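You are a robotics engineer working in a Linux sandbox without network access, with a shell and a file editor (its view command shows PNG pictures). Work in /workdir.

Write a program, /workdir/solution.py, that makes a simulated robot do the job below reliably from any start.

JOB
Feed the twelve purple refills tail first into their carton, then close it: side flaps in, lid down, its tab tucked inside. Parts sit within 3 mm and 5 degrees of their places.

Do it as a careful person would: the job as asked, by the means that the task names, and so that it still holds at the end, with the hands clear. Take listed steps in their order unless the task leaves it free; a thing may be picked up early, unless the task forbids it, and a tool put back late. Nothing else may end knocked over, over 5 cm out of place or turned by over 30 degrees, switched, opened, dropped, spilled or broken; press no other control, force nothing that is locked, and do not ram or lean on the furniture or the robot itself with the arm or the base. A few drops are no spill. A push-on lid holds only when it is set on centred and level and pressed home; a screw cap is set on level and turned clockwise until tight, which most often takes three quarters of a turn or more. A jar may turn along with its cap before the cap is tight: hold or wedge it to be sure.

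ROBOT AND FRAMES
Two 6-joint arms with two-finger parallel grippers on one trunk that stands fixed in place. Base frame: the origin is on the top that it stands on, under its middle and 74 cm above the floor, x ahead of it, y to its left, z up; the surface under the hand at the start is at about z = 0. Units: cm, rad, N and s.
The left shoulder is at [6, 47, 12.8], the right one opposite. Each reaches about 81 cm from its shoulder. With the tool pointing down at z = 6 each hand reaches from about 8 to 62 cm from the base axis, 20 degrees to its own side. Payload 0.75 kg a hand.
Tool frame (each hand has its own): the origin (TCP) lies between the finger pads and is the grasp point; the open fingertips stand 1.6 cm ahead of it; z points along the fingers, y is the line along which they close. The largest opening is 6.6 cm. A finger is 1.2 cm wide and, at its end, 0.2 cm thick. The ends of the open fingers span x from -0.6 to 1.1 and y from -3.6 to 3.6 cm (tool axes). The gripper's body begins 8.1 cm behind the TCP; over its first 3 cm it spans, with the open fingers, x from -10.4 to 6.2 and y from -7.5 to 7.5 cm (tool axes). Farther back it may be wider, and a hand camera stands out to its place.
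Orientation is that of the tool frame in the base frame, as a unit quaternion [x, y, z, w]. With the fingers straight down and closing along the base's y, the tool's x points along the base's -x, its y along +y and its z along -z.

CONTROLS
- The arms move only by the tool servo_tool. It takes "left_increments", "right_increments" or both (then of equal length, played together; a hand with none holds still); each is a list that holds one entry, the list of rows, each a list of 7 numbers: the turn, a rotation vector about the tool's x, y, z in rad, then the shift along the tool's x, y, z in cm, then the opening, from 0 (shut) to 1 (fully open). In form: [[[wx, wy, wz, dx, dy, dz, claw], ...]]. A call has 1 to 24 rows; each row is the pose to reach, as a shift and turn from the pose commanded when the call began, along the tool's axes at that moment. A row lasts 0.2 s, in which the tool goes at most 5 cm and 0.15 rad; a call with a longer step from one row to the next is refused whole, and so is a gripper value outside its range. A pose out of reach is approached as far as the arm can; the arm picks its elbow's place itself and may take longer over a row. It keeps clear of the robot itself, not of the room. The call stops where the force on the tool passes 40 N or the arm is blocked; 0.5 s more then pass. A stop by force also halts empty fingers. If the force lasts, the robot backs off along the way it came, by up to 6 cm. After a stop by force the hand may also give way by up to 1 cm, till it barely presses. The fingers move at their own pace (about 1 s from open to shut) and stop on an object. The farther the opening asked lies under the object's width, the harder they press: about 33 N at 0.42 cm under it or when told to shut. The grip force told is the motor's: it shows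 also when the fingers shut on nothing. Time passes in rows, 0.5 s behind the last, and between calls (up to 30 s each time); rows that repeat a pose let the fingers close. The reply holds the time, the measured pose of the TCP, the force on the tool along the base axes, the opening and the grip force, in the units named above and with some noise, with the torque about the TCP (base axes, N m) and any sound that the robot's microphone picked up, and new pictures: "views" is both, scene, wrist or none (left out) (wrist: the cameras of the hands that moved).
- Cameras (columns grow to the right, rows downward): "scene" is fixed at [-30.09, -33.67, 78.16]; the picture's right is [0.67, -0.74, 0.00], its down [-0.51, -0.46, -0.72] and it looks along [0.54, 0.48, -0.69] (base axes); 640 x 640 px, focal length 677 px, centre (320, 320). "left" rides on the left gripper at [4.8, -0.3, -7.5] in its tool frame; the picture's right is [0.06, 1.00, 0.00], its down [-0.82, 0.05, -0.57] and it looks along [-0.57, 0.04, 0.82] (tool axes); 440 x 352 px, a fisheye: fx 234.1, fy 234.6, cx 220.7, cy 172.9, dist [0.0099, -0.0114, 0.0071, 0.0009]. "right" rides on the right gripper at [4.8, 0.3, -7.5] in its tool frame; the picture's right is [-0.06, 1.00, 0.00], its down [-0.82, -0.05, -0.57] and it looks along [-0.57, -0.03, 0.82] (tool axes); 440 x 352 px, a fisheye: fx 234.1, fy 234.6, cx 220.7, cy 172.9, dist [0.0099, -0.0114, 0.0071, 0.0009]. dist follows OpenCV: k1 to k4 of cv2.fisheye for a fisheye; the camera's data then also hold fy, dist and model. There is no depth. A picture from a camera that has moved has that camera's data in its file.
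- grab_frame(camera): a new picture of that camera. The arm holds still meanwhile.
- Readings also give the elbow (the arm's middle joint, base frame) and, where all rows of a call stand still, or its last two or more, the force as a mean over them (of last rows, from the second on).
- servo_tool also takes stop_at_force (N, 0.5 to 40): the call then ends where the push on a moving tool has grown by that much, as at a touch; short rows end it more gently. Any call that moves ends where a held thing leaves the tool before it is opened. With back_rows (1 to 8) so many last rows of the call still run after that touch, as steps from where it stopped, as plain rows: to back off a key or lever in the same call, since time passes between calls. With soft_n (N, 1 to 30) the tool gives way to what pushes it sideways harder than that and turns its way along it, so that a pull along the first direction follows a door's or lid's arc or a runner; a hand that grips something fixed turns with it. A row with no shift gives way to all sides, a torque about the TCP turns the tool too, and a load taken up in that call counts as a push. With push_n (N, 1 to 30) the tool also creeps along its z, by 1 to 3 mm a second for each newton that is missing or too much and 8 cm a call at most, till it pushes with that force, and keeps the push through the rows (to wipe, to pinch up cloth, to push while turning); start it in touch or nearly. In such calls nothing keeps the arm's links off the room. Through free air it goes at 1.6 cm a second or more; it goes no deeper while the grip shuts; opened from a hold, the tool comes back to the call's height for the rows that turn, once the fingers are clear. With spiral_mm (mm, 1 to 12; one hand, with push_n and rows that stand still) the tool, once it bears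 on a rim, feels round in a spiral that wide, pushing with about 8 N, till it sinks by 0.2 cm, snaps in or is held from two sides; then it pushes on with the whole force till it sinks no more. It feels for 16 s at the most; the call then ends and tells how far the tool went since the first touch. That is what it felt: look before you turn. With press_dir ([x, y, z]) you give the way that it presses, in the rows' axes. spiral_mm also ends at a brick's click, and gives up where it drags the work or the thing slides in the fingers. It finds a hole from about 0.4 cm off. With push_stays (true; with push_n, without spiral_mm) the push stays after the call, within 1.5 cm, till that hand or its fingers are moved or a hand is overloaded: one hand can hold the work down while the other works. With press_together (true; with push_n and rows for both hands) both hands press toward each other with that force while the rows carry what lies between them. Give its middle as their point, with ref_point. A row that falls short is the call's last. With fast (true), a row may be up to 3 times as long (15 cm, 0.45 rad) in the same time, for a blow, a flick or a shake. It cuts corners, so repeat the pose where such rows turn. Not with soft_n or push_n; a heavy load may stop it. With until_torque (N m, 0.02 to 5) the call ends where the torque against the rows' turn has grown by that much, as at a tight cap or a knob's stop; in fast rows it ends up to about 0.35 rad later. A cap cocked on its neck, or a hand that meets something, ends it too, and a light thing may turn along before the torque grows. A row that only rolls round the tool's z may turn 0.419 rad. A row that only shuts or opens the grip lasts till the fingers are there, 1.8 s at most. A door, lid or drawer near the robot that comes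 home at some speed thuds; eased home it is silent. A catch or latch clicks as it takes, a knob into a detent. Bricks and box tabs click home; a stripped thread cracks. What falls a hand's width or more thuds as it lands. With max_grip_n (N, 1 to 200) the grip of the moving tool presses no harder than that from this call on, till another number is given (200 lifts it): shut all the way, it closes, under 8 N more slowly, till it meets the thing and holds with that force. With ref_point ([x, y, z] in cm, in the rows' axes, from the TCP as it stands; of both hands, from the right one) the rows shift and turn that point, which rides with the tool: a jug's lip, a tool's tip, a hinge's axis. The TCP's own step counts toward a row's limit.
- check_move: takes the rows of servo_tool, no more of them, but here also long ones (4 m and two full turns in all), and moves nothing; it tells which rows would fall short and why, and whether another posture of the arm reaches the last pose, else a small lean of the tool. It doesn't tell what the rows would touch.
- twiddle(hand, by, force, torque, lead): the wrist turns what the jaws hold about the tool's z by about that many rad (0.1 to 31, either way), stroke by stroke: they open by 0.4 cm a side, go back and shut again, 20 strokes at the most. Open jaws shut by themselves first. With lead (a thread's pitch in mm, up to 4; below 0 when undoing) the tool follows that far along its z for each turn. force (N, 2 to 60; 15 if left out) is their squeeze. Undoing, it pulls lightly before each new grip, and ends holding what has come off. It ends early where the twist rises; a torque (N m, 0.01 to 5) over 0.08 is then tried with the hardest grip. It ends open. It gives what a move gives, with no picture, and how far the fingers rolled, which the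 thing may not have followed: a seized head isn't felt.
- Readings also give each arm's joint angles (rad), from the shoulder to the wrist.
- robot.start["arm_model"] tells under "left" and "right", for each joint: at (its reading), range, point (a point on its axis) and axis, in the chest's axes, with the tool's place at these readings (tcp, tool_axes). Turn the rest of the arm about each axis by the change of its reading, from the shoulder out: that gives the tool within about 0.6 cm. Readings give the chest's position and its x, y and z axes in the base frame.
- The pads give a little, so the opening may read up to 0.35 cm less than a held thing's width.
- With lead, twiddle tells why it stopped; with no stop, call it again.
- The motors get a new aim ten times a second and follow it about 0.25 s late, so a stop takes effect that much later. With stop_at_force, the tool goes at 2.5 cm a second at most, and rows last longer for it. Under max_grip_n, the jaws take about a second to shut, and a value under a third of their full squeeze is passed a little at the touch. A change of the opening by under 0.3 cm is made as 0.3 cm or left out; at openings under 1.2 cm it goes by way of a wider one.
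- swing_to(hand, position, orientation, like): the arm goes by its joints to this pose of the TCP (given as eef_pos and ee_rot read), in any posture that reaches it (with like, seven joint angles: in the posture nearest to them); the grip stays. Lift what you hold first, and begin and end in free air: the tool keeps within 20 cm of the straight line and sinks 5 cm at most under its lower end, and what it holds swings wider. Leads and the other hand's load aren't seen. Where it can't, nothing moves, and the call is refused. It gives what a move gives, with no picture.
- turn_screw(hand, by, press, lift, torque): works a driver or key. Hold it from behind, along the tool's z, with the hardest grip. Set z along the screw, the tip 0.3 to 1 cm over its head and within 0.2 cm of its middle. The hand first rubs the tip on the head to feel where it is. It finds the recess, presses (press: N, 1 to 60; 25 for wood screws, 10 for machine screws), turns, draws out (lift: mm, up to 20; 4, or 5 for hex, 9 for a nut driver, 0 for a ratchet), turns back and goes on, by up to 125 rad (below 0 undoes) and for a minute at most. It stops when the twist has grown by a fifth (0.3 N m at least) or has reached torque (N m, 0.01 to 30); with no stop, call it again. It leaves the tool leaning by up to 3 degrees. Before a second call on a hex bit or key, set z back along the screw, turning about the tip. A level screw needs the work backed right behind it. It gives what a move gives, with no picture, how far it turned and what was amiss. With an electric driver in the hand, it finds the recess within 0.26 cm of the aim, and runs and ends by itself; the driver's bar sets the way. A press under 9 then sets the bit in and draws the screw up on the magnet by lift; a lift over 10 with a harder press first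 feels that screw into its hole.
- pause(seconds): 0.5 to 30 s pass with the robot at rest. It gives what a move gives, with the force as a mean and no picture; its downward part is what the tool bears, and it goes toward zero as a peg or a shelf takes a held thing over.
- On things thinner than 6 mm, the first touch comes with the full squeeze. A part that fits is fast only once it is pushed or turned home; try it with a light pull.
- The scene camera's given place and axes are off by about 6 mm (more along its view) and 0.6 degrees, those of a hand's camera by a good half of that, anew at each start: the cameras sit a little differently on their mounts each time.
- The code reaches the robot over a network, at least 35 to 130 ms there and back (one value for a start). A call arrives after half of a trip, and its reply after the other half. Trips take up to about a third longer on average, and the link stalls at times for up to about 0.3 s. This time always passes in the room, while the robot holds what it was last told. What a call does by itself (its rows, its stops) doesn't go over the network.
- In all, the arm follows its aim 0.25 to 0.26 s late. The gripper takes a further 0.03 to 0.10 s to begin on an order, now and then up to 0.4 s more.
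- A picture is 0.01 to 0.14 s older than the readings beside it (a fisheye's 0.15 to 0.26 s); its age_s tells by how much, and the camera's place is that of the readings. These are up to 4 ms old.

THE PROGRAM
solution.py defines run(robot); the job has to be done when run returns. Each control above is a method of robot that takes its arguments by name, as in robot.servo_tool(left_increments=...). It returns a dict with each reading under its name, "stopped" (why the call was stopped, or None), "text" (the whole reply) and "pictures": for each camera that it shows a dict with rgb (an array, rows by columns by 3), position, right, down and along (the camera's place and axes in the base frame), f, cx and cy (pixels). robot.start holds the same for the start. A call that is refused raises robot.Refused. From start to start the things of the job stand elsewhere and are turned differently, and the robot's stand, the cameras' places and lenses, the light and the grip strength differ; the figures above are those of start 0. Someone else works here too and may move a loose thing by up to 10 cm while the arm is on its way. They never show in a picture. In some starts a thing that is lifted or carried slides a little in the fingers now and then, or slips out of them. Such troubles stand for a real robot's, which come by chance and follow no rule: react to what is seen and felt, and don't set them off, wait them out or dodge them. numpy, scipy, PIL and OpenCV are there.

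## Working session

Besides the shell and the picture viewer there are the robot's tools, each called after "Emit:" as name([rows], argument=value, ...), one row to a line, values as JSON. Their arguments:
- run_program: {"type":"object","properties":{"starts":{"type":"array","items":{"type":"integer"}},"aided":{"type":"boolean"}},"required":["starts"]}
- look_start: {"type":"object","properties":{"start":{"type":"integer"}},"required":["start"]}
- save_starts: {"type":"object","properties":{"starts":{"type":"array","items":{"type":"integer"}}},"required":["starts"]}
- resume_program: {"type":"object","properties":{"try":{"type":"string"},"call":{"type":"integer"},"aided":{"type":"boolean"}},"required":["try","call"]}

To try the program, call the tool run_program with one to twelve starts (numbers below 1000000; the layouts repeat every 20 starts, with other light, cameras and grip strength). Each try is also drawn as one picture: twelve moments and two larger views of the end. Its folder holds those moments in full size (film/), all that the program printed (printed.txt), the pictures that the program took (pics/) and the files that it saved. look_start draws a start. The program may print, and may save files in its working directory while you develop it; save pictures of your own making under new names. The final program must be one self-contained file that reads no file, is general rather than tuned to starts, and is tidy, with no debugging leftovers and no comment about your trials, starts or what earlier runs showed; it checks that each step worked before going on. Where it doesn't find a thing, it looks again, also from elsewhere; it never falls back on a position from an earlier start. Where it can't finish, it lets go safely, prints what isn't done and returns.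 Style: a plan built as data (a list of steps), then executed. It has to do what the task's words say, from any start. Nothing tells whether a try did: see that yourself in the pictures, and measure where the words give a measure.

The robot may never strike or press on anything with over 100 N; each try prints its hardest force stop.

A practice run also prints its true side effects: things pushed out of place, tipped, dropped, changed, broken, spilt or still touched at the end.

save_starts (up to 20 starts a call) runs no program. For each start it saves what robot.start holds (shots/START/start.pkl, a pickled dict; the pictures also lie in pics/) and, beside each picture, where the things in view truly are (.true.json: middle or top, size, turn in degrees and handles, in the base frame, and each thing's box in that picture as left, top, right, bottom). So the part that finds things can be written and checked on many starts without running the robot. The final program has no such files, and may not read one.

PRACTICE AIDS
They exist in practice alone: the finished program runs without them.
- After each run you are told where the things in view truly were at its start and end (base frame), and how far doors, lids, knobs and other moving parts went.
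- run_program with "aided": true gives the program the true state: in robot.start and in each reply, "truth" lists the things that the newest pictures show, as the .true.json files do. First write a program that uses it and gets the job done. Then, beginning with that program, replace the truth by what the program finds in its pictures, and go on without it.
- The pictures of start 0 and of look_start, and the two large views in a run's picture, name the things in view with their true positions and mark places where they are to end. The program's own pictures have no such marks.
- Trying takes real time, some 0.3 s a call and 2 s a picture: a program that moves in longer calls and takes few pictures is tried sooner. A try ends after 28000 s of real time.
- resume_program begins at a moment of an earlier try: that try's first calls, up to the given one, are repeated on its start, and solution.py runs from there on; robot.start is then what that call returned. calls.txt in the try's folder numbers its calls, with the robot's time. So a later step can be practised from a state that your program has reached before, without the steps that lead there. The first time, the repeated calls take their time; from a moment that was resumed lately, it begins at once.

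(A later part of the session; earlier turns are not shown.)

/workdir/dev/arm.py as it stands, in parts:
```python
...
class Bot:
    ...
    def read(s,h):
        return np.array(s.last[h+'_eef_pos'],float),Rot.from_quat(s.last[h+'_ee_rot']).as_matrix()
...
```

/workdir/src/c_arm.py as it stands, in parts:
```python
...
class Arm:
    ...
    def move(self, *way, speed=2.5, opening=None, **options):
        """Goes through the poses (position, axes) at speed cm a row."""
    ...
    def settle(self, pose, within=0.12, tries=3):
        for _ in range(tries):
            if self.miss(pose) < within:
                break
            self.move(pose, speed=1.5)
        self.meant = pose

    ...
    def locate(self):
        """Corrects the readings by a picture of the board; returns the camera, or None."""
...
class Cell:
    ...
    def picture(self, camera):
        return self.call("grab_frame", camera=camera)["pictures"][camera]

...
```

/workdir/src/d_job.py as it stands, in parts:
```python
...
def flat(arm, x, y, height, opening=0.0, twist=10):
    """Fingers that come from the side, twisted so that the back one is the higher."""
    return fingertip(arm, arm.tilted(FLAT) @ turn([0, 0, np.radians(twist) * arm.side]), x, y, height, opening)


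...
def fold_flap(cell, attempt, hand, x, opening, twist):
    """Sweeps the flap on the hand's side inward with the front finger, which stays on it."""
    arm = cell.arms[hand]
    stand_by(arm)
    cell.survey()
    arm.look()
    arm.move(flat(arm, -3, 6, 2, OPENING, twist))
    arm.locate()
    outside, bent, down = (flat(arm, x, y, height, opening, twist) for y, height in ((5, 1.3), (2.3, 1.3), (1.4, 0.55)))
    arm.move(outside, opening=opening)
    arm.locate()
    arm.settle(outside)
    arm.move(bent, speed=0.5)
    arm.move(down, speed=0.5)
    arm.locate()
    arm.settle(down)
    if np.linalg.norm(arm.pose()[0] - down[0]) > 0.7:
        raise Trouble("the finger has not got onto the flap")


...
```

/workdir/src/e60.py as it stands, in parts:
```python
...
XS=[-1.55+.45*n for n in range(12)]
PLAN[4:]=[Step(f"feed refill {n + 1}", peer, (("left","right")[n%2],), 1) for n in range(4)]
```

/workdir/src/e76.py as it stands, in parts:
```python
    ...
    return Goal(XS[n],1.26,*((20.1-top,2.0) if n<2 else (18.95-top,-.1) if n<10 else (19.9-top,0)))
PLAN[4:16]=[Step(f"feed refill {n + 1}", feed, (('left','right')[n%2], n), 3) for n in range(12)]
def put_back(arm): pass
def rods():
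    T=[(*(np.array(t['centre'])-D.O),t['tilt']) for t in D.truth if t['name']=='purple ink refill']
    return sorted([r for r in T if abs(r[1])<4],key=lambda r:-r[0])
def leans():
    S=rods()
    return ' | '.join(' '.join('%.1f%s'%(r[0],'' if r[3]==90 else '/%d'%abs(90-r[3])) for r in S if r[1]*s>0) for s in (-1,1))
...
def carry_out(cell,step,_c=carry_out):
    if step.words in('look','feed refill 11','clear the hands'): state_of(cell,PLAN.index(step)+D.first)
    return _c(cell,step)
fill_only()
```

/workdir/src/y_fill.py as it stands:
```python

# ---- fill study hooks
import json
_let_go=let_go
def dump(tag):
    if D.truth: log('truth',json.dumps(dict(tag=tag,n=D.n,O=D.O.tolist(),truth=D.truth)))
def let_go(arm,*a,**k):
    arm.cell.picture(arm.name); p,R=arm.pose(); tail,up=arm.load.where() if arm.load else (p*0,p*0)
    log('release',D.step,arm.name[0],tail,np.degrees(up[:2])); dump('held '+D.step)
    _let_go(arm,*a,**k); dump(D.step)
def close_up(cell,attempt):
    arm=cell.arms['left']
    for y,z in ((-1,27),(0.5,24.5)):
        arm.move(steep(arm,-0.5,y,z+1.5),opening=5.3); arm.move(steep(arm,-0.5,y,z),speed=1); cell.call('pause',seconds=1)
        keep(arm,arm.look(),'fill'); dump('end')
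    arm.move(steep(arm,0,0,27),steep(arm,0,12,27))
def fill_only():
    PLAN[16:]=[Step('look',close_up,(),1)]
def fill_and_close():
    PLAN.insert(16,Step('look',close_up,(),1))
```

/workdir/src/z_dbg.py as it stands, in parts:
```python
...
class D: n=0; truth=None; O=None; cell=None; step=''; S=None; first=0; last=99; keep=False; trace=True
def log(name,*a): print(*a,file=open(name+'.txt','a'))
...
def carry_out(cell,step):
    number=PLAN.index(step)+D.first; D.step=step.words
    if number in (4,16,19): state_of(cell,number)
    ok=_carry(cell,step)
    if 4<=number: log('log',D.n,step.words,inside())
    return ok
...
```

```bash
cd /workdir && python3 fc.py steps runs/106_start1384 runs/106_start1021 runs/110_start1021; python3 - <<'E'
import json
J=[json.loads(l) for l in open('runs/106_start1384/truth.txt')]
j=[j for j in J if j['tag']=='feed refill 8'][0]
for t in j['truth']:
    if 'refill' in t['name'] and abs(t['centre'][1]-j['O'][1])<4: print(t)
E
```

```text
106_start1384
  1 t-0-1 1.8L3/2+0
  2 t-0+1 1.8L2/1-1 1.5R3/2+0
  3 t-0-1 1.6L3|0-1 1.3R2|0-2 1.0L3|0-1
  4 t-0+1 1.9L2/1-1 1.6R3/1+1 1.3L2/1+0 0.8R3|0-2
  5 t-0+0 1.9L2/1-1 1.6R3/1+1 1.4L2/2+0 1.1R2/2-1 0.4L1/1+1
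  6 t-0+0 1.9L2/1-2 1.7R3/1+2 1.4L2/1+0 1.1R2/1+0 0.8L1/1+1 0.2R2|0+0
  7 t-0+0 1.9L2/1-2 1.7R3/1+2 1.4L3/1+0 1.1R2/1+1 0.8L1/1+1 0.3R2|0-1 -0.2L3|0-4
  8 t-0+0 1.9L2/1-2 1.7R3/1+2 1.4L2/1+0 1.1R3/1+1 0.8L1/1+1 0.4R2/1+0 0.1L2/1+0 -0.4R1|0+0
  9 t+0+0 2.0L3/1-2 1.7R2/1+0 1.5L3/2+0 1.2R2/2+1 0.9L2/2+0 0.6R2/2+1 0.4L3/3+2 -0.4R1|0-1 -0.9L3|0-1
  10 t-0+0 1.9L3|0-2 1.7R3|0+0 1.4L3/1-1 1.1R2/1+2 0.8L1/1-1 0.5R2/1+1 0.2L3/2+0 0.0R1/2+0 -0.7L3|0-2 -1.0R2|0-1
  11 t-0+0 1.9L3|0-5 1.6R3|0-2 1.3L3|0-5 0.9R2|0-5 0.6L2|0-1 0.3R2|0+1 -0.7L3/4+0 -1.0R1/4+0 -1.2L3/3+1 -1.5R1/3-1 -1.9L1/2+1
106_start1021
  1 t-0-1 1.6L3/3-1
  2 t-0+1 1.8L2/1-5 1.6R3/2-1
  3 t-0-1 1.8L3/1-5 1.6R2/2-1 1.0L3|0-1
  4 t-0+1 1.9L2|0-10 1.7R3|0+2 1.4L2|0-1 0.9R2|0+0
  5 t-0-1 1.9L3|0-8 1.7R2|0-8 1.4L3|0-3 0.9R1|0+2 0.4L3|0+38
  6 t-0+0 1.9L2|0-7 1.7R3|0+1 1.4L2|0-3 1.1R2/1+0 0.8L2/2-2 0.1R3|0+0
  7 t-0+0 1.9L3|0-6 1.7R2|0+1 1.4L3|0-2 1.1R1/1+1 0.8L3/2-1 0.1R2|0-4 -0.2L3|0+2
  8 t-0+0 1.9L3|0-6 1.7R3|0+1 1.4L3|0-2 1.1R2/1+2 0.8L2/1-3 0.5R3/2+0 0.0L3|0-1 -0.3R1|0-1
  9 t+0-1 0.7L2/8-7 0.4R1/8+2 0.1L3/8-3 -0.2R1/7+1 -0.5L3/7-1 -0.7R2/6+0 -1.0L3/6-1 -1.2R1/5-6 -1.6L3/4+0
110_start1021
  1 t-0-1 1.8L3/2-1
  2 t-0+1 1.9L2/1+0 1.7R3/2-7
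  3 t+0-1 1.9L3/1-1 1.7R2/1-2 -0.6L3/10+0
  4 t+0+1 1.9L2|0-2 0.8R3|0+1 -1.1R3/6+1 -1.3L2/5+0
  5 t+0-1 1.9L3|0-24 0.8R1|0+1 0.4L2|0+0 -1.2R2/5+0 -1.5L3/5+0
  6 t+0+1 2.0L2/1-2 1.4R3/4+1 1.1L1/4+0 -0.8R2/6+2 -1.3R3/5+2 -1.5L2/4+0
  7 t+0-1 2.0L3/1-3 1.4R2/4+1 1.2L2/4+0 -0.8L3/4-1 -1.1R1/2-10 -1.6R2/2+0 -1.9L3/2+1
{'name': 'purple ink refill', 'centre': [19.6, -0.6, 10.5], 'size': [18.0, 2.7, 0.4], 'yaw': -179.0, 'tilt': 89, 'foot_top_z': [1.5, 19.5]}
{'name': 'purple ink refill', 'centre': [18.9, -0.7, 10.5], 'size': [18.0, 2.7, 0.4], 'yaw': -180.0, 'tilt': 89, 'foot_top_z': [1.5, 19.5]}
{'name': 'purple ink refill', 'centre': [20.7, -0.7, 10.5], 'size': [18.0, 2.7, 0.4], 'yaw': 178.0, 'tilt': 89, 'foot_top_z': [1.5, 19.5]}
{'name': 'purple ink refill', 'centre': [20.2, -0.7, 10.5], 'size': [18.0, 2.7, 0.4], 'yaw': 180.0, 'tilt': 89, 'foot_top_z': [1.5, 19.5]}
{'name': 'purple ink refill', 'centre': [19.2, 1.7, 10.5], 'size': [18.0, 2.7, 0.4], 'yaw': -180.0, 'tilt': 89, 'foot_top_z': [1.5, 19.5]}
{'name': 'purple ink refill', 'centre': [18.4, 1.6, 10.5], 'size': [18.0, 2.7, 0.4], 'yaw': 180.0, 'tilt': 90, 'foot_top_z': [1.5, 19.5]}
{'name': 'purple ink refill', 'centre': [20.5, 1.8, 10.5], 'size': [18.0, 2.7, 0.4], 'yaw': -178.0, 'tilt': 89, 'foot_top_z': [1.5, 19.5]}
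{'name': 'purple ink refill', 'centre': [19.9, 1.8, 10.5], 'size': [18.0, 2.7, 0.4], 'yaw': -179.0, 'tilt': 89, 'foot_top_z': [1.5, 19.5]}
```

```bash
cd /workdir && sed -e 's/^XS=.*/XS=[1.0,.6,.1,-.3,-.8,-1.15]/' -e 's/return Goal(XS\[n\],1.26,.*/return Goal(XS[n],1.26,19.2-top,-.1)/' -e 's/for n in range(12)\]/for n in range(6)]/' -e 's/^fill_only()//' -e "s/step.words in('look','feed refill 11','clear the hands')/step.words in('fold in the right flap','bring the lid down','tuck in the tab','clear the hands')/" src/e76.py > src/e80.py && cat >> src/e80.py <<'E'
def peek(cell,tag):
    seen={}
    for c in ('scene','left','right'):
        cell.picture(c)
        if len(rods())>=len(seen): seen=rods(); text=leans()
    log('ob',D.n,tag,text,parts())
def carry_out(cell,step,_c=carry_out):
    ok=_c(cell,step)
    if step.words[:4] in('fold','brin','tuck'): peek(cell,step.words)
    return ok
D.trace=True
_parts=parts
def parts(): return _parts()+' '+leans() if D.truth else ''
E
./mk.sh a_geo.py b_board.py c_arm.py d_job.py z_dbg.py y_fill.py e80.py && python3 -c "import solution" && sed -i 's/if number in (4,16,19): state_of/if number in (4,): state_of/' src/z_dbg.py && ./mk.sh a_geo.py b_board.py c_arm.py d_job.py z_dbg.py y_fill.py e80.py
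```

```text
(no output)
```

Emit:
run_program(starts=[1021,1384], aided=true)

```text
start 1021: the program ran to its end; ended at 354 s after 285 calls; force stops 1, the hardest at 40 N; side effects: none; picture: runs/113_start1021/film.png
truly, at the start (base frame, cm): purple ink refill middle [14.8, 14.0, 10.3], turned 180.0 degrees; purple ink refill middle [22.8, 14.0, 10.3], turned 180.0 degrees; purple ink refill middle [14.8, 18.5, 10.3], turned 180.0 degrees; purple ink refill middle [22.8, 18.5, 10.3], turned 180.0 degrees; purple ink refill middle [14.8, 23.0, 10.3], turned 180.0 degrees; purple ink refill middle [22.8, 23.0, 10.3], turned 180.0 degrees; purple ink refill middle [14.8, -13.0, 10.3], turned 180.0 degrees; purple ink refill middle [22.8, -13.0, 10.3], turned 180.0 degrees; purple ink refill middle [14.8, -17.5, 10.3], turned 180.0 degrees; purple ink refill middle [22.8, -17.5, 10.3], turned 180.0 degrees; purple ink refill middle [14.8, -22.0, 10.3], turned 180.0 degrees; purple ink refill middle [22.8, -22.0, 10.3], turned 180.0 degrees; purple ink carton tuck tab middle [23.4, 0.5, 24.1], turned to 12.0 degrees (shut 100.0, open 0.0); purple ink carton lid middle [22.0, 0.5, 21.7], turned to 122.0 degrees (shut 0.0, open 150.0); purple ink carton left flap middle [19.0, 3.6, 21.1], turned to 112.0 degrees (shut 0.0, open 140.0); purple ink carton right flap middle [19.0, -2.7, 21.0], turned to 118.0 degrees (shut 0.0, open 140.0)
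truly, at the end (base frame, cm): purple ink refill middle [15.9, 11.6, 10.3], turned 2.0 degrees; purple ink refill middle [23.9, 11.8, 10.3], turned 2.0 degrees; purple ink refill middle [19.1, -3.1, 10.5], turned 2.0 degrees; purple ink refill middle [23.6, 16.3, 10.3], turned 2.0 degrees; purple ink refill middle [22.1, -2.8, 10.5], turned -178.0 degrees; purple ink refill middle [21.5, -2.9, 10.5], turned -177.0 degrees; purple ink refill middle [17.3, -15.4, 10.3], turned -178.0 degrees; purple ink refill middle [24.9, -15.2, 10.3], turned -178.0 degrees; purple ink refill middle [18.7, -0.7, 10.5], turned 2.0 degrees; purple ink refill middle [25.5, -19.7, 10.3], turned -178.0 degrees; purple ink refill middle [21.7, -0.5, 10.5], turned -179.0 degrees; purple ink refill middle [21.0, -0.6, 10.5], turned 179.0 degrees; purple ink carton right flap middle [20.6, -3.8, 21.0], turned to 52.1 degrees (shut 0.0, open 140.0); purple ink carton tuck tab middle [25.2, -1.6, 24.0], turned to 12.0 degrees (shut 100.0, open 0.0); purple ink carton lid middle [23.7, -1.7, 21.6], turned to 124.3 degrees (shut 0.0, open 150.0); purple ink carton left flap middle [20.4, 1.5, 21.0], turned to 123.8 degrees (shut 0.0, open 140.0)
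truly, parts that move: purple ink carton tuck tab turns from 100 (shut) to 0 (open) degrees: 12 at the start, 12 to 12 on the way, 12 at the end; purple ink carton lid turns from 0 (shut) to 150 (open) degrees: 122 at the start, 121.9 to 126.4 on the way, 124.3 at the end; purple ink carton left flap turns from 0 (shut) to 140 (open) degrees: 112 at the start, 112 to 123.8 on the way, 123.8 at the end; purple ink carton right flap turns from 0 (shut) to 140 (open) degrees: 118 at the start, 19.9 to 127.7 on the way, 52.1 at the end
[274] STOP bring the lid down stopped in row 3 (right hand): the force on the tool passed its limit 
bring the lid down: stopped in row 3 (right hand): the force on the tool passed its limit at 40 N (the readings are from after the stop); the commanded pose is now the measured one
Not done: bring the lid down; tuck in the tab; clear the hands
lef 123.8 lid 124.3 rig 52.1 tuc 12 [ 3.7 -2.2] 3.3/4 2.9/4 2.7/5 2.2/6 0.3/4 -0.1/3 |

start 1384: the program ran to its end; ended at 376 s after 295 calls; force stops 1, the hardest at 46 N; side effects: none; picture: runs/113_start1384/film.png
truly, at the start (base frame, cm): purple ink refill middle [14.8, 14.0, 10.3], turned -180.0 degrees; purple ink refill middle [22.8, 14.0, 10.3], turned -180.0 degrees; purple ink refill middle [14.8, 18.5, 10.3], turned -180.0 degrees; purple ink refill middle [22.8, 18.5, 10.3], turned -180.0 degrees; purple ink refill middle [14.8, 23.0, 10.3], turned -180.0 degrees; purple ink refill middle [22.8, 23.0, 10.3], turned -180.0 degrees; purple ink refill middle [14.8, -13.0, 10.3], turned -180.0 degrees; purple ink refill middle [22.8, -13.0, 10.3], turned -180.0 degrees; purple ink refill middle [14.8, -17.5, 10.3], turned -180.0 degrees; purple ink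 refill middle [22.8, -17.5, 10.3], turned -180.0 degrees; purple ink refill middle [14.8, -22.0, 10.3], turned -180.0 degrees; purple ink refill middle [22.8, -22.0, 10.3], turned -180.0 degrees; purple ink carton tuck tab middle [23.4, 0.5, 24.1], turned to 12.0 degrees (shut 100.0, open 0.0); purple ink carton lid middle [22.0, 0.5, 21.7], turned to 122.0 degrees (shut 0.0, open 150.0); purple ink carton right flap middle [19.0, -2.7, 21.0], turned to 118.0 degrees (shut 0.0, open 140.0); purple ink carton left flap middle [18.9, 3.6, 21.1], turned to 112.0 degrees (shut 0.0, open 140.0)
truly, at the end (base frame, cm): purple ink refill middle [16.6, 12.5, 10.3], turned 180.0 degrees; purple ink refill middle [24.3, 12.4, 10.3], turned -180.0 degrees; purple ink refill middle [20.5, -2.1, 10.4], turned -178.0 degrees; purple ink refill middle [24.3, 16.9, 10.3], turned 0.0 degrees; purple ink refill middle [21.1, -2.2, 10.5], turned -180.0 degrees; purple ink refill middle [16.2, -14.5, 10.3], turned -180.0 degrees; purple ink refill middle [24.2, -14.6, 10.3], turned -180.0 degrees; purple ink refill middle [19.0, 0.2, 10.5], turned -178.0 degrees; purple ink refill middle [24.4, -19.1, 10.3], turned 180.0 degrees; purple ink refill middle [21.6, 0.2, 10.5], turned 179.0 degrees; purple ink refill middle [20.8, 0.2, 10.5], turned 177.0 degrees; purple ink carton right flap middle [20.3, -3.1, 20.9], turned to 50.6 degrees (shut 0.0, open 140.0); purple ink carton tuck tab middle [24.8, -1.0, 24.1], turned to 12.0 degrees (shut 100.0, open 0.0); purple ink carton lid middle [23.4, -1.0, 21.7], turned to 122.0 degrees (shut 0.0, open 150.0); purple ink carton left flap middle [20.4, 2.2, 21.0], turned to 121.6 degrees (shut 0.0, open 140.0); purple ink refill carton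 middle [20.2, -1.0, 10.7], turned -90.0 degrees
truly, parts that move: purple ink carton tuck tab turns from 100 (shut) to 0 (open) degrees: 12 at the start, 12 to 12 on the way, 12 at the end; purple ink carton lid turns from 0 (shut) to 150 (open) degrees: 122 at the start, 121.9 to 124 on the way, 122 at the end; purple ink carton right flap turns from 0 (shut) to 140 (open) degrees: 118 at the start, 17.4 to 124.5 on the way, 50.6 at the end; purple ink carton left flap turns from 0 (shut) to 140 (open) degrees: 112 at the start, 112 to 126.3 on the way, 121.6 at the end
[284] STOP bring the lid down stopped in row 2 (right hand): the force on the tool passed its limit 
bring the lid down: stopped in row 2 (right hand): the force on the tool passed its limit at 46 N (the readings are from after the stop); the commanded pose is now the measured one
Not done: bring the lid down; tuck in the tab; clear the hands
lef 121.6 lid 122 rig 50.6 tuc 12 [ 3.4 -1.5] 2.8/4 2.3/6 2.0/7 1.7/7 0.2 |
```

```bash
cd /workdir && for s in 1021 1384; do grep -v held runs/113_start$s/ob.txt; cat runs/113_start$s/close.txt; tail -22 runs/113_start$s/locate.txt; done; ls runs/113_start1021/state*
```

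```text
20 bring the hands over the racks  |  lef 112 lid 122 rig 118 tuc 12 [2.1 0. ]  | 
65   open 1.0/1 | 
69 1 0.9 |  . 0.] 0.9 | 
100   open 1.6/4 | 0.6
104 2 1.6/4 | 0.6  1.6/4 | 0.6
132   open 1.6/4 0.1 | 0.6
136 3 1.6/4 0.1 | 0.6 /4 0.1 | 0.6
163   open 1.6/4 1.0/5 | 1.3/4 -0.3
167 4 1.6/4 1.0/5 | 1.3/4 -0.3 | 1.3/4 -0.3
193   open 1.6/4 1.0/5 -0.8 | 1.3/4 -0.3
197 5 1.6/4 1.0/5 -0.8 | 1.3/4 -0.3 | 1.3/4 -0.3
225   open 1.0/5 -0.8 | 1.3/4 0.6/6 -1.2
229 6 1.0/5 -0.8 | 1.3/4 0.6/6 -1.1 4 0.6/6 -1.1
246 fold in the right flap 1.6/4 1.0/5 -0.8 | 1.3/4 0.6/6 -1.2 lef 123.7 lid 125.4 rig 21.7 tuc 12 [2. 0.] 1.6/4 1.0/5 -0.8 | 1.3/4 0.6/6 -1.2
262 fold in the left flap 1.3/4 0.7/6 -1.2 |  lef 123.8 lid 125 rig 20.9 tuc 12 [ 2.  -3.4] 1.3/4 0.7/6 -1.2 | 
281 bring the lid down 3.3/4 2.9/4 2.7/5 2.2/6 0.3/4 -0.1/3 |  lef 123.8 lid 124.3 rig 52.1 tuc 12 [ 3.7 -2.2] 3.3/4 2.9/4 2.7/5 2.2/6 0.3/4 -0.1/3 | 
264 l lower_lid F[-0.45  0.69] B[3.35 1.94] w4.03 0N lef 123.8 lid 125 rig 21.3 tuc 12 [ 2.  -3.5] 1.3/4 0.7/6 -1.2 | 
266 l lower_lid F[-0.83  0.39] B[1.95 1.53] w3.04 0N lef 123.8 lid 124.9 rig 21.6 tuc 12 [ 2.  -3.5] 1.3/4 0.7/6 -1.2 | 
268 l lower_lid F[-1.18  0.6 ] B[0.78 1.4 ] w2.14 0N lef 123.8 lid 124.8 rig 21.9 tuc 12 [ 2.  -3.5] 1.3/4 0.7/6 -1.2 | 
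[158] r feed refill 4  [-0.27  0.58 20.41] jump [0.02 0.01 0.  ] [-0. -0. -0.]
[160] r feed refill 4  [-0.26  0.55 20.37] jump [-0.02  0.01 -0.  ] [-0.  0.  0.]
[167] r feed refill 4  [-0.49  0.09 26.49] jump [-0.01  0.   -0.01] [ 0.  0. -0.]
[172] l feed refill 5  [-4.02 18.7  22.39] jump [ 0.03  0.06 -0.04] [0.1 0.  0.1]
[176] l feed refill 5  [-3.86 18.73 18.98] jump [-0.   -0.    0.01] [ 0. -0. -0.]
[183] l feed refill 5  [-1.51 -0.27 39.35] jump [ 0.03 -0.01  0.  ] [-0. -0. -0.]
[190] l feed refill 5  [-0.84 -0.53 20.5 ] jump [ 0.02  0.   -0.  ] [ 0. -0.  0.]
[197] l feed refill 5  [-0.22 -0.07 26.46] jump [-0.02  0.01 -0.  ] [-0.  0.  0.]
[202] r feed refill 6  [ -4.02 -18.55  22.45] jump [0.   0.06 0.02] [0.2 0.  0.1]
[206] r feed refill 6  [ -4.16 -18.64  19.14] jump [-0.    0.04  0.05] [ 0.1 -0.   0. ]
[213] r feed refill 6  [-1.58  0.32 39.41] jump [ 0.03  0.01 -0.  ] [0. 0. 0.]
[220] r feed refill 6  [-1.16  0.57 20.5 ] jump [-0. -0. -0.] [-0.  0. -0.]
[222] r feed refill 6  [-1.1   0.6  20.45] jump [0.01 0.   0.  ] [-0. -0. -0.]
[229] r feed refill 6  [-0.24  0.09 26.5 ] jump [ 0.01 -0.01 -0.01] [ 0. -0.  0.]
[233] r fold in the right flap  [ -0.34 -13.67  27.2 ] jump [-0.41  0.36  0.13] [ 0.9 -0.3  1.9]
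[235] r fold in the right flap  [ 0.13 -7.17 23.07] jump [-0.14  0.14  0.23] [0.6 0.1 0.2]
[237] r fold in the right flap  [-0.8  -6.34 22.24] jump [-0.04 -0.    0.02] [ 0.1 -0.   0.2]
[243] r fold in the right flap  [-0.92 -2.86 21.35] jump [-0.03  0.01  0.01] [0.1 0.1 0. ]
[249] l fold in the left flap  [ 0.18 13.41 27.24] jump [ 0.03 -0.19  0.44] [-1.4  0.2 -1.2]
[251] l fold in the left flap  [ 0.15  7.05 23.44] jump [ 0.02 -0.11  0.16] [-0.7  0.1 -0.2]
[253] l fold in the left flap  [ 2.64  6.1  23.05] jump [0.02 0.02 0.03] [ 0. -0.  0.]
[258] l fold in the left flap LOST [ 2.75  2.47 22.32] jump [0. 0. 0.] [0. 0. 0.]
21 bring the hands over the racks  |  lef 112 lid 122 rig 118 tuc 12 [2.1 0. ]  | 
64   open 1.0 | 
68 1 0.9 |  -0.1] 0.9 | 
98   open 1.0 | 0.6
102 2 1.0 | 0.6 1] 1.0 | 0.6
134   open 1.0 -0.1 | 0.6
138 3 1.0 -0.1 | 0.6 0 -0.1 | 0.6
165   open 1.6/4 0.9/6 | 1.3/4 -0.4
169 4 1.6/4 0.9/6 | 1.3/4 -0.4 | 1.3/4 -0.4
200   open 1.6/4 0.9/6 -0.9 | 1.3/4 -0.4
204 5 0.9/6 -0.9 | 1.3/4 -0.4 | 1.3/4 -0.4
230   open 0.9/6 0.3/7 | 1.4/4 0.7/7 -1.2
234 6 0.9/6 0.3/7 | 1.4/4 0.7/7 -1.1/1 0.7/7 -1.1/1
251 fold in the right flap 0.9/6 0.3/8 | 1.4/4 0.7/7 -1.2 lef 126.2 lid 123.3 rig 17.8 tuc 12 [ 2.1 -0.1] 0.9/6 0.3/8 | 1.4/4 0.7/7 -1.2
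270 fold in the left flap 1.3/4 0.6/7 -1.3 |  lef 126.3 lid 122.8 rig 19.8 tuc 12 [ 2.  -3.7] 1.3/4 0.6/7 -1.3 | 
291 bring the lid down 2.8/4 2.3/6 2.0/7 1.7/7 0.2 |  lef 121.6 lid 122 rig 50.6 tuc 12 [ 3.4 -1.5] 2.8/4 2.3/6 2.0/7 1.7/7 0.2 | 
272 l lower_lid F[-0.42  0.66] B[3.36 1.97] w4.03 0N lef 126.3 lid 122.7 rig 20 tuc 12 [ 2.  -3.7] 1.3/4 0.6/7 -1.3 | 
274 l lower_lid F[-0.76  0.49] B[2.03 1.61] w3.04 0N lef 126.3 lid 122.7 rig 20.2 tuc 12 [ 2.  -3.7] 1.3/4 0.6/7 -1.3 | 
276 l lower_lid F[-0.99  0.6 ] B[0.96 1.41] w2.14 0N lef 126.3 lid 122.6 rig 20.3 tuc 12 [ 2.  -3.7] 1.3/4 0.6/7 -1.3 | 
[160] r feed refill 4  [-0.34  0.47 20.39] jump [-0.02  0.01 -0.01] [-0.   0.  -0.1]
[162] r feed refill 4  [-0.34  0.5  20.31] jump [-0.01  0.01 -0.  ] [-0.  0.  0.]
[169] r feed refill 4  [-0.14 -0.01 26.47] jump [ 0.    0.01 -0.  ] [-0. -0. -0.]
[174] l feed refill 5  [-4.05 18.59 22.47] jump [-0.03  0.06 -0.02] [ 0.2  0.1 -0. ]
[178] l feed refill 5  [-3.94 18.74 19.02] jump [ 0.02 -0.01  0.  ] [-0.  0.  0.]
[185] l feed refill 5  [-1.66 -0.15 39.35] jump [ 0.    0.01 -0.  ] [ 0. -0. -0.]
[195] l feed refill 5  [-0.84 -0.51 20.34] jump [ 0.05 -0.01 -0.  ] [-0. -0. -0.]
[197] l feed refill 5  [-0.89 -0.51 20.47] jump [0. 0. 0.] [ 0.  0. -0.]
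[204] l feed refill 5  [-0.3  -0.03 26.5 ] jump [-0.01 -0.02 -0.  ] [-0.  0. -0.]
[209] r feed refill 6  [ -3.96 -18.56  22.48] jump [-0.02  0.05  0.03] [0.1 0.  0.1]
[213] r feed refill 6  [ -4.04 -18.71  19.16] jump [-0.01  0.01  0.03] [ 0.  -0.   0.1]
[220] r feed refill 6  [-1.76  0.41 39.37] jump [ 0.01 -0.01 -0.01] [-0.1  0.1  0. ]
[227] r feed refill 6  [-1.07  0.57 20.37] jump [ 0.01 -0.    0.  ] [-0.  0.  0.]
[234] r feed refill 6  [-0.15  0.01 26.34] jump [ 0.01 -0.    0.  ] [-0. -0. -0.]
[238] r fold in the right flap  [ -0.36 -13.97  26.97] jump [-0.4   0.12 -0.24] [-0.3 -0.1  0.1]
[240] r fold in the right flap  [ 0.25 -7.29 22.65] jump [-0.14 -0.02  0.07] [ 0.2 -0.1  0.3]
[242] r fold in the right flap  [-0.98 -6.4  22.26] jump [-0.   -0.01 -0.  ] [0.  0.1 0. ]
[248] r fold in the right flap  [-0.84 -2.82 21.34] jump [-0.01 -0.   -0.01] [-0.  0. -0.]
[254] l fold in the left flap  [ 0.16 13.88 27.08] jump [0.07 0.12 0.28] [-0.4 -0.1  0.1]
[256] l fold in the left flap  [ 0.24  7.16 23.36] jump [ 0.05 -0.   -0.02] [-0.1 -0.1 -0. ]
[258] l fold in the left flap  [ 2.42  6.16 22.93] jump [-0.01  0.02  0.03] [0.  0.1 0.1]
[264] l fold in the left flap LOST [ 2.65  2.47 22.15] jump [0. 0. 0.] [0. 0. 0.]
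runs/113_start1021/state_10_230.txt
runs/113_start1021/state_12_262.txt
runs/113_start1021/state_4_30.txt
```

```bash
cd /workdir && for s in 1021 1384; do head -24 runs/113_start$s/ob.txt | cut -c1-60 | tail -23; cat runs/113_start$s/all.txt | head -60; done
```

```text
59   held 0.9 | 
62   held 1.0 | 
65   open 1.0/1 | 
69 1 0.9 |  . 0.] 0.9 | 
94   held 1.0 | 0.5
97   held 1.6/4 | 0.6
100   open 1.6/4 | 0.6
104 2 1.6/4 | 0.6  1.6/4 | 0.6
129   held 1.6/4 0.1 | 0.6
132   open 1.6/4 0.1 | 0.6
136 3 1.6/4 0.1 | 0.6 /4 0.1 | 0.6
158   held 1.6/4 0.5/2 | 0.8/1 -0.3
160   held 1.6/4 1.0/5 | 1.3/4 -0.3
163   open 1.6/4 1.0/5 | 1.3/4 -0.3
167 4 1.6/4 1.0/5 | 1.3/4 -0.3 | 1.3/4 -0.3
190   held 1.6/4 1.0/5 -0.8 | 1.3/4 -0.3
193   open 1.6/4 1.0/5 -0.8 | 1.3/4 -0.3
197 5 1.6/4 1.0/5 -0.8 | 1.3/4 -0.3 | 1.3/4 -0.3
220   held 1.0/5 -0.8 | 1.3/4 -0.3 -1.2
222   held 1.0/5 -0.8 | 1.3/4 -0.3 -1.2
225   open 1.0/5 -0.8 | 1.3/4 0.6/6 -1.2
229 6 1.0/5 -0.8 | 1.3/4 0.6/6 -1.1 4 0.6/6 -1.1
246 fold in the right flap 1.6/4 1.0/5 -0.8 | 1.3/4 0.6/6 -1
1 down [-0.89 -0.55 15.  ] [0.11 0.01]
1 down [-1.04 -0.48 10.97] [-0.24  0.21]
1 down [-1.56 -0.5   8.72] [0.04 0.3 ]
1 l 0 [-0.08 -0.04 -0.03] [-0.28  0.24  0.06]
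1 l 1 [-0.07 -0.06 -0.12] [-0.13  0.19 -0.09]
1 l 2 [-0.03 -0.01 -0.07] [-0.13  0.19 -0.05]
   opened [ 0.03  0.1  -0.24] [ 0.6  -0.09 -0.06] 0.37 tip [ 1.01 -1.23 18.89] depth 1.60
   lifted [ 0.11 -0.05  1.42]
2 down [-0.83  0.51 14.98] [-0.19  0.17]
2 down [-1.28  0.4  11.07] [0.1  0.03]
2 down [-1.48  0.64  8.6 ] [ 0.13 -0.35]
2 r 0 [-0.08  0.04  0.14] [ 0.11 -0.03  0.11]
2 r 1 [-0.01  0.11  0.07] [0.04 0.04 0.14]
2 r 2 [-0.01  0.04  0.03] [ 0.05 -0.03 -0.2 ]
   opened [ 0.13 -0.06 -0.14] [-0.11 -0.45  0.11] 0.5 tip [ 0.76  1.45 19.09] depth 1.13
   lifted [0.05 0.01 1.45]
3 down [-0.66 -0.8  15.01] [-0.13 -0.1 ]
3 down [-0.7  -0.89 11.03] [-0.17  0.05]
3 down [-0.91 -0.77  6.78] [-0.01  0.05]
3 l 0 [-0.    0.05 -0.01] [ 0.27 -0.06  0.07]
   opened [ 0.02  0.04 -0.12] [-0.01 -0.05 -0.15] 0.5 tip [ 0.05 -1.22 19.07] depth 1.10
   lifted [-0.01  0.03  1.16]
4 down [-1.27  0.76 14.91] [ 0.11 -0.07]
4 down [-1.13  0.63 10.99] [0.13 0.12]
4 down [-0.9   0.93  6.85] [-0.36 -0.01]
4 r 0 [ 0.03  0.06 -0.04] [-0.04 -0.12 -0.23]
4 r 1 [-0.01  0.05 -0.08] [0.02 0.04 0.17]
   opened [ 0.01 -0.05 -0.22] [ 0.11  0.01 -0.23] 0.5 tip [-0.24  1.42 18.9 ] depth 0.99
   lifted [ 0.21 -0.07  1.41]
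5 down [-1.71 -0.67 15.01] [ 0.13 -0.05]
5 down [-1.57 -0.77 11.05] [-0.17  0.21]
5 down [-1.75 -0.94  7.31] [0.02 0.26]
5 l 0 [0.01 0.04 0.04] [ 0.05 -0.01  0.08]
   opened [-0.    0.01 -0.15] [ 0.02 -0.08 -0.22] 0.34 tip [-0.84 -1.43 19.09] depth 1.47
   lifted [0.03 0.13 1.28]
6 down [-1.97  0.7  14.93] [-0.15  0.04]
6 down [-1.92  0.95 11.05] [-0.1  -0.32]
6 down [-1.67  0.8   7.23] [-0.44  0.01]
6 r 0 [-0.06  0.06  0.04] [ 0.21  0.05 -0.18]
6 r 1 [-0.02 -0.01 -0.01] [-0.13  0.11  0.08]
   opened [ 0.05  0.04 -0.  ] [ 0.18 -0.06 -0.27] 0.34 tip [-1.04  1.56 19.19] depth 1.37
   lifted [ 0.06 -0.12  1.2 ]
56   held 0.8 | 
59   held 0.9 | 
61   held 1.1 | 
64   open 1.0 | 
68 1 0.9 |  -0.1] 0.9 | 
95   held 1.0 | 0.6
98   open 1.0 | 0.6
102 2 1.0 | 0.6 1] 1.0 | 0.6
126   held 1.0 0.2 | 0.6
131   held 1.0 0.0 | 0.6
134   open 1.0 -0.1 | 0.6
138 3 1.0 -0.1 | 0.6 0 -0.1 | 0.6
160   held 1.0 0.2/2 | 0.7 -0.4
162   held 1.6/4 0.9/6 | 1.3/4 -0.4
165   open 1.6/4 0.9/6 | 1.3/4 -0.4
169 4 1.6/4 0.9/6 | 1.3/4 -0.4 | 1.3/4 -0.4
195   held 1.6/4 0.9/6 -0.8 | 1.3/4 -0.4
197   held 1.6/4 0.9/6 -0.9 | 1.3/4 -0.4
200   open 1.6/4 0.9/6 -0.9 | 1.3/4 -0.4
204 5 0.9/6 -0.9 | 1.3/4 -0.4 | 1.3/4 -0.4
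227   held 0.9/6 0.3/7 | 1.3/4 0.6/7 -1.1
230   open 0.9/6 0.3/7 | 1.4/4 0.7/7 -1.2
234 6 0.9/6 0.3/7 | 1.4/4 0.7/7 -1.1/1 0.7/7 -1.1/1
1 down [-1.14 -0.5  14.96] [ 0.31 -0.03]
1 down [-1.17 -0.48 11.09] [-0.06 -0.15]
1 down [-1.29 -0.31  8.62] [-0.16 -0.21]
1 l 0 [-0.17  0.02 -0.1 ] [-0.18  0.2  -0.09]
1 l 1 [ 0.01 -0.16 -0.13] [-0.25 -0.18  0.04]
1 l 2 [-0.08 -0.02 -0.04] [-0.01 -0.04  0.07]
1 l 3 [ 0.05 -0.06 -0.05] [-0.03 -0.04  0.08]
   opened [-0.08 -0.02  0.02] [-0.1   0.19 -0.15] 0.34 tip [ 0.91 -1.63 19.17] depth 1.44
   lifted [-0.02  0.04  1.14]
2 down [-0.75  0.5  14.93] [-0.1   0.01]
2 down [-1.21  0.45 11.16] [0.16 0.02]
2 down [-1.48  0.54  8.53] [ 0.01 -0.08]
2 r 0 [ 0.    0.   -0.15] [-0.2  -0.13  0.23]
   opened [ 0.04 -0.02 -0.17] [ 0.01 -0.04 -0.34] 0.47 tip [ 0.65  1.35 18.88] depth 1.06
   lifted [ 0.08 -0.01  1.29]
3 down [-0.71 -0.75 15.  ] [-0.04  0.1 ]
3 down [-0.94 -0.84 11.17] [0.28 0.19]
3 down [-0.94 -0.87  7.08] [0.06 0.22]
3 l 0 [ 0.04 -0.08  0.05] [0.02 0.06 0.03]
3 l 1 [0.14 0.03 0.04] [ 0.09  0.13 -0.  ]
3 l 2 [ 0.   -0.13  0.08] [-0.05 -0.02  0.05]
3 l 3 [-0.01  0.1  -0.02] [-0.07  0.12  0.01]
3 l 4 [-0.08  0.02  0.03] [-0.03 -0.    0.06]
   opened [-0.03 -0.01 -0.01] [-0.    0.09 -0.2 ] 0.32 tip [-0.06 -1.42 19.22] depth 1.40
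   lifted [0.1  0.09 1.04]
4 down [-1.29  0.67 15.  ] [0.24 0.15]
4 down [-1.07  0.7  10.99] [-0.03 -0.18]
4 down [-1.09  0.9   7.13] [-0.16 -0.2 ]
4 r 0 [-0.07  0.02 -0.06] [ 0.01 -0.03  0.17]
4 r 1 [-0.05  0.03 -0.14] [-0.01 -0.09 -0.1 ]
   opened [ 0.03 -0.02 -0.07] [-0.15 -0.   -0.  ] 0.32 tip [-0.31  1.39 18.98] depth 1.28
   lifted [-0.01 -0.07  1.28]
5 down [-1.64 -0.81 14.98] [ 0.11 -0.11]
5 down [-1.66 -0.76 10.94] [ 0.18 -0.1 ]
5 down [-1.61 -0.89  7.38] [-0.3   0.17]
5 l 0 [ 0.07 -0.07 -0.12] [-0.16 -0.2  -0.23]
5 l 1 [-0.01 -0.03  0.01] [-0.05 -0.08 -0.22]
   opened [-0.05  0.1  -0.1 ] [ 0.36  0.16 -0.06] 0.36 tip [-0.94 -1.31 19.11] depth 1.51
   lifted [0.13 0.01 1.27]
6 down [-1.8   0.78 14.99] [-0.27 -0.04]
6 down [-1.94  0.84 11.07] [0.23 0.11]
6 down [-1.83  0.88  6.88] [-0.02 -0.14]
6 r 0 [ 0.01 -0.02 -0.08] [-0.06  0.09  0.01]
   opened [ 0.04 -0.05 -0.06] [-0.18  0.02 -0.08] 0.34 tip [-1.03  1.43 19.05] depth 1.36
   lifted [ 0.1  -0.01  1.27]
```

```bash
cd /workdir && python3 - <<'E'
s=open('src/d_job.py').read()
old=s[s.index("    outside, bent, down = "):s.index("    arm.move(down, speed=0.5)")]
new='''    outside, under, bent, down = (flat(arm, x, y, height, opening, twist)
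                                  for y, height in ((5.2, 0.55), (3.6, 0.6), (2.3, 1.3), (1.4, 0.55)))
    arm.move(outside, opening=opening)
    arm.locate()
    arm.settle(outside)
    arm.move(under, bent, speed=0.5)
'''
open('src/d_job.py','w').write(s.replace(old,new))
s=open('src/e80.py').read()
s=s.replace("XS=[1.0,.6,.1,-.3,-.8,-1.15]","XS=[1.1,.4,-.3,-1.0]").replace("for n in range(6)]","for n in range(4)]").replace("19.2-top","19.25-top")
s=s.replace("if step.words[:4] in('fold','brin','tuck')","if step.words[:7] in('fold in','bring t','tuck in') and 'racks' not in step.words")
s=s.replace("def parts(): return _parts()+' '+leans() if D.truth else ''","def parts(): return _parts()+' '+leans() if D.truth and 'feed' not in D.step else ''")
open('src/e80.py','w').write(s)
E
./mk.sh a_geo.py b_board.py c_arm.py d_job.py z_dbg.py y_fill.py e80.py && python3 -c "import solution"
```

```text
(no output)
```

Emit:
run_program(starts=[1021,1384], aided=true)

```text
start 1021: the program ran to its end; ended at 285 s after 226 calls; force stops 1, the hardest at 40 N; side effects: none; picture: runs/114_start1021/film.png
truly, at the start (base frame, cm): purple ink refill middle [14.8, 14.0, 10.3], turned 180.0 degrees; purple ink refill middle [22.8, 14.0, 10.3], turned 180.0 degrees; purple ink refill middle [14.8, 18.5, 10.3], turned 180.0 degrees; purple ink refill middle [22.8, 18.5, 10.3], turned 180.0 degrees; purple ink refill middle [14.8, 23.0, 10.3], turned 180.0 degrees; purple ink refill middle [22.8, 23.0, 10.3], turned 180.0 degrees; purple ink refill middle [14.8, -13.0, 10.3], turned 180.0 degrees; purple ink refill middle [22.8, -13.0, 10.3], turned 180.0 degrees; purple ink refill middle [14.8, -17.5, 10.3], turned 180.0 degrees; purple ink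 refill middle [22.8, -17.5, 10.3], turned 180.0 degrees; purple ink refill middle [14.8, -22.0, 10.3], turned 180.0 degrees; purple ink refill middle [22.8, -22.0, 10.3], turned 180.0 degrees; purple ink carton tuck tab middle [23.4, 0.5, 24.1], turned to 12.0 degrees (shut 100.0, open 0.0); purple ink carton lid middle [22.0, 0.5, 21.7], turned to 122.0 degrees (shut 0.0, open 150.0); purple ink carton left flap middle [19.0, 3.6, 21.1], turned to 112.0 degrees (shut 0.0, open 140.0); purple ink carton right flap middle [19.0, -2.7, 21.0], turned to 118.0 degrees (shut 0.0, open 140.0)
truly, at the end (base frame, cm): purple ink refill middle [16.0, 11.5, 10.3], turned 2.0 degrees; purple ink refill middle [24.1, 11.8, 10.3], turned 2.0 degrees; purple ink refill middle [15.8, 16.0, 10.3], turned -178.0 degrees; purple ink refill middle [23.6, 16.2, 10.3], turned 2.0 degrees; purple ink refill middle [20.2, -3.1, 10.4], turned 1.0 degrees; purple ink refill middle [19.4, -3.1, 10.5], turned 2.0 degrees; purple ink refill middle [17.0, -15.4, 10.3], turned -178.0 degrees; purple ink refill middle [25.3, -15.3, 10.3], turned -178.0 degrees; purple ink refill middle [17.2, -19.9, 10.3], turned 2.0 degrees; purple ink refill middle [25.5, -19.8, 10.3], turned -178.0 degrees; purple ink refill middle [19.7, -0.6, 10.4], turned 3.0 degrees; purple ink refill middle [18.8, -0.6, 10.5], turned 2.0 degrees; purple ink carton right flap middle [20.7, -3.9, 20.9], turned to 50.2 degrees (shut 0.0, open 140.0); purple ink carton tuck tab middle [25.3, -1.7, 24.0], turned to 12.0 degrees (shut 100.0, open 0.0); purple ink carton lid middle [23.8, -1.7, 21.6], turned to 124.7 degrees (shut 0.0, open 150.0); purple ink carton left flap middle [20.5, 1.3, 21.0], turned to 118.7 degrees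 (shut 0.0, open 140.0)
truly, parts that move: purple ink carton tuck tab turns from 100 (shut) to 0 (open) degrees: 12 at the start, 12 to 12 on the way, 12 at the end; purple ink carton lid turns from 0 (shut) to 150 (open) degrees: 122 at the start, 121.9 to 126.5 on the way, 124.7 at the end; purple ink carton left flap turns from 0 (shut) to 140 (open) degrees: 112 at the start, 112 to 118.7 on the way, 118.7 at the end; purple ink carton right flap turns from 0 (shut) to 140 (open) degrees: 118 at the start, 16.9 to 119.9 on the way, 50.2 at the end
[215] STOP bring the lid down stopped in row 3 (right hand): the force on the tool passed its limit 
bring the lid down: stopped in row 3 (right hand): the force on the tool passed its limit at 40 N (the readings are from after the stop); the commanded pose is now the measured one
Not done: bring the lid down; tuck in the tab; clear the hands
lef 118.7 lid 124.7 rig 50.2 tuc 12 [ 3.7 -2.3] 1.4/9 0.9/7 0.6/6 0.0/4 |

start 1384: the program ran to its end; ended at 303 s after 229 calls; force stops 1, the hardest at 40 N; side effects: none; picture: runs/114_start1384/film.png
truly, at the start (base frame, cm): purple ink refill middle [14.8, 14.0, 10.3], turned -180.0 degrees; purple ink refill middle [22.8, 14.0, 10.3], turned -180.0 degrees; purple ink refill middle [14.8, 18.5, 10.3], turned -180.0 degrees; purple ink refill middle [22.8, 18.5, 10.3], turned -180.0 degrees; purple ink refill middle [14.8, 23.0, 10.3], turned -180.0 degrees; purple ink refill middle [22.8, 23.0, 10.3], turned -180.0 degrees; purple ink refill middle [14.8, -13.0, 10.3], turned -180.0 degrees; purple ink refill middle [22.8, -13.0, 10.3], turned -180.0 degrees; purple ink refill middle [14.8, -17.5, 10.3], turned -180.0 degrees;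 purple ink refill middle [22.8, -17.5, 10.3], turned -180.0 degrees; purple ink refill middle [14.8, -22.0, 10.3], turned -180.0 degrees; purple ink refill middle [22.8, -22.0, 10.3], turned -180.0 degrees; purple ink carton tuck tab middle [23.4, 0.5, 24.1], turned to 12.0 degrees (shut 100.0, open 0.0); purple ink carton lid middle [22.0, 0.5, 21.7], turned to 122.0 degrees (shut 0.0, open 150.0); purple ink carton right flap middle [19.0, -2.7, 21.0], turned to 118.0 degrees (shut 0.0, open 140.0); purple ink carton left flap middle [18.9, 3.6, 21.1], turned to 112.0 degrees (shut 0.0, open 140.0)
truly, at the end (base frame, cm): purple ink refill middle [16.6, 12.0, 10.3], turned -179.0 degrees; purple ink refill middle [24.3, 12.2, 10.3], turned 1.0 degrees; purple ink refill middle [16.1, 16.5, 10.3], turned 1.0 degrees; purple ink refill middle [24.2, 16.7, 10.3], turned -177.0 degrees; purple ink refill middle [20.3, -2.6, 10.4], turned 1.0 degrees; purple ink refill middle [19.4, -2.7, 10.5], turned 1.0 degrees; purple ink refill middle [16.9, -14.9, 10.3], turned -179.0 degrees; purple ink refill middle [25.0, -14.9, 10.3], turned -179.0 degrees; purple ink refill middle [17.1, -19.4, 10.3], turned -179.0 degrees; purple ink refill middle [25.4, -19.4, 10.3], turned -179.0 degrees; purple ink refill middle [19.8, -0.2, 10.4], turned 2.0 degrees; purple ink refill middle [18.9, -0.2, 10.5], turned 1.0 degrees; purple ink carton right flap middle [20.8, -3.4, 20.9], turned to 50.3 degrees (shut 0.0, open 140.0); purple ink carton tuck tab middle [25.3, -1.3, 24.1], turned to 12.0 degrees (shut 100.0, open 0.0); purple ink carton lid middle [23.9, -1.3, 21.7], turned to 122.6 degrees (shut 0.0, open 150.0); purple ink carton left flap middle [20.7, 1.9, 21.0],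 turned to 124.7 degrees (shut 0.0, open 140.0)
truly, parts that move: purple ink carton tuck tab turns from 100 (shut) to 0 (open) degrees: 12 at the start, 12 to 12 on the way, 12 at the end; purple ink carton lid turns from 0 (shut) to 150 (open) degrees: 122 at the start, 121.9 to 124.4 on the way, 122.6 at the end; purple ink carton right flap turns from 0 (shut) to 140 (open) degrees: 118 at the start, 16.9 to 118 on the way, 50.3 at the end; purple ink carton left flap turns from 0 (shut) to 140 (open) degrees: 112 at the start, 112 to 124.7 on the way, 124.7 at the end
[218] STOP bring the lid down stopped in row 3 (right hand): the force on the tool passed its limit 
bring the lid down: stopped in row 3 (right hand): the force on the tool passed its limit at 40 N (the readings are from after the stop); the commanded pose is now the measured one
Not done: bring the lid down; tuck in the tab; clear the hands
lef 124.7 lid 122.6 rig 50.3 tuc 12 [ 3.8 -1.8] 1.5/9 0.6/5 |
```

```bash
cd /workdir && for s in 1021 1384; do sort -n -s -k1,1 runs/114_start$s/ob.txt runs/114_start$s/close.txt | cut -c1-170; done; ls runs/114_start*/state*
```

```text
52   held 1.0 | 
54   held 1.1 | 
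57   held 1.1 | 
60   open 1.1 | 
64 1 1.0 |  
94   held 1.0 | 0.3
97   held 1.0 | 0.4
100   open 1.0 | 0.4
104 2 1.0 | 0.4 
129   held 1.0 -0.3 | 0.4
132   open 1.0 -0.3 | 0.4
136 3 1.0 -0.3 | 0.4 
159   held 1.0 -0.3 | 0.4 -1.1
161   held 1.0 -0.3 | 0.4 -1.0
164   open 1.0 -0.3 | 0.4 -1.0
168 4 1.0 -0.3 | 0.4 -1.0 
184 fold in the right flap 1.0 -0.3 | 0.4 -1.0 lef 118.6 lid 126 rig 17.2 tuc 12 [2. 0.] 1.0 -0.3 | 0.4 -1.0
203 fold in the left flap 0.4 -0.9 |  lef 118.6 lid 125.4 rig 19 tuc 12 [ 2.  -3.6] 0.4 -0.9 | 
205 l lower_lid F[-0.56  0.74] B[3.21 2.06] w4.03 0N lef 118.6 lid 125.4 rig 19.3 tuc 12 [ 2.  -3.6] 0.4 -0.9 | 
207 l lower_lid F[-0.75  0.82] B[2.03 1.96] w3.04 0N lef 118.6 lid 125.3 rig 19.5 tuc 12 [ 2.  -3.6] 0.4 -0.9 | 
209 l lower_lid F[-0.79  0.68] B[1.16 1.49] w2.14 0N lef 118.6 lid 125.2 rig 19.7 tuc 12 [ 2.  -3.6] 0.4 -0.9 | 
222 bring the lid down 1.4/9 0.9/7 0.6/6 0.0/4 |  lef 118.7 lid 124.7 rig 50.2 tuc 12 [ 3.7 -2.3] 1.4/9 0.9/7 0.6/6 0.0/4 | 
53   held 1.0 | 
60   held 1.1 | 
63   open 1.0 | 
67 1 0.9 |  
99   held 1.0 | 0.3
102   held 1.0 | 0.4
105   open 1.0 | 0.5
109 2 1.0 | 0.5/1 
132   held 1.0 -0.1 | 0.4
134   held 1.0 -0.3 | 0.4
137   open 1.0 -0.4 | 0.4
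141 3 1.0 -0.4 | 0.4 
165   held 1.0 -0.4 | 0.4 -1.0
168   open 1.0 -0.4 | 0.4 -1.0
172 4 1.0 -0.4 | 0.4 -1.0 
189 fold in the right flap 1.0 -0.4 | 0.5 -1.0 lef 124.7 lid 123.8 rig 17.2 tuc 12 [ 2.1 -0.1] 1.0 -0.4 | 0.5 -1.0
206 fold in the left flap 0.6 -0.8 |  lef 124.7 lid 123.4 rig 21.4 tuc 12 [ 2.2 -3.8] -0.8 | 
208 l lower_lid F[-0.56  0.65] B[3.16 1.88] w3.94 0N lef 124.7 lid 123.3 rig 21.7 tuc 12 [ 2.2 -3.8] -0.8 | 
210 l lower_lid F[-0.69  0.49] B[2.1  1.61] w3.04 0N lef 124.7 lid 123.2 rig 22 tuc 12 [ 2.2 -3.8] -0.8 | 
212 l lower_lid F[-0.74  0.68] B[1.12 1.48] w2.05 0N lef 124.7 lid 123.2 rig 22.5 tuc 12 [ 2.2 -3.8] -0.8 | 
225 bring the lid down 1.5/9 0.6/5 0.1/4 |  lef 124.7 lid 122.6 rig 50.3 tuc 12 [ 3.8 -1.8] 1.5/9 0.6/5 | 
runs/114_start1021/state_10_203.txt
runs/114_start1021/state_4_27.txt
runs/114_start1021/state_8_169.txt
runs/114_start1384/state_10_206.txt
runs/114_start1384/state_4_28.txt
runs/114_start1384/state_8_173.txt
```

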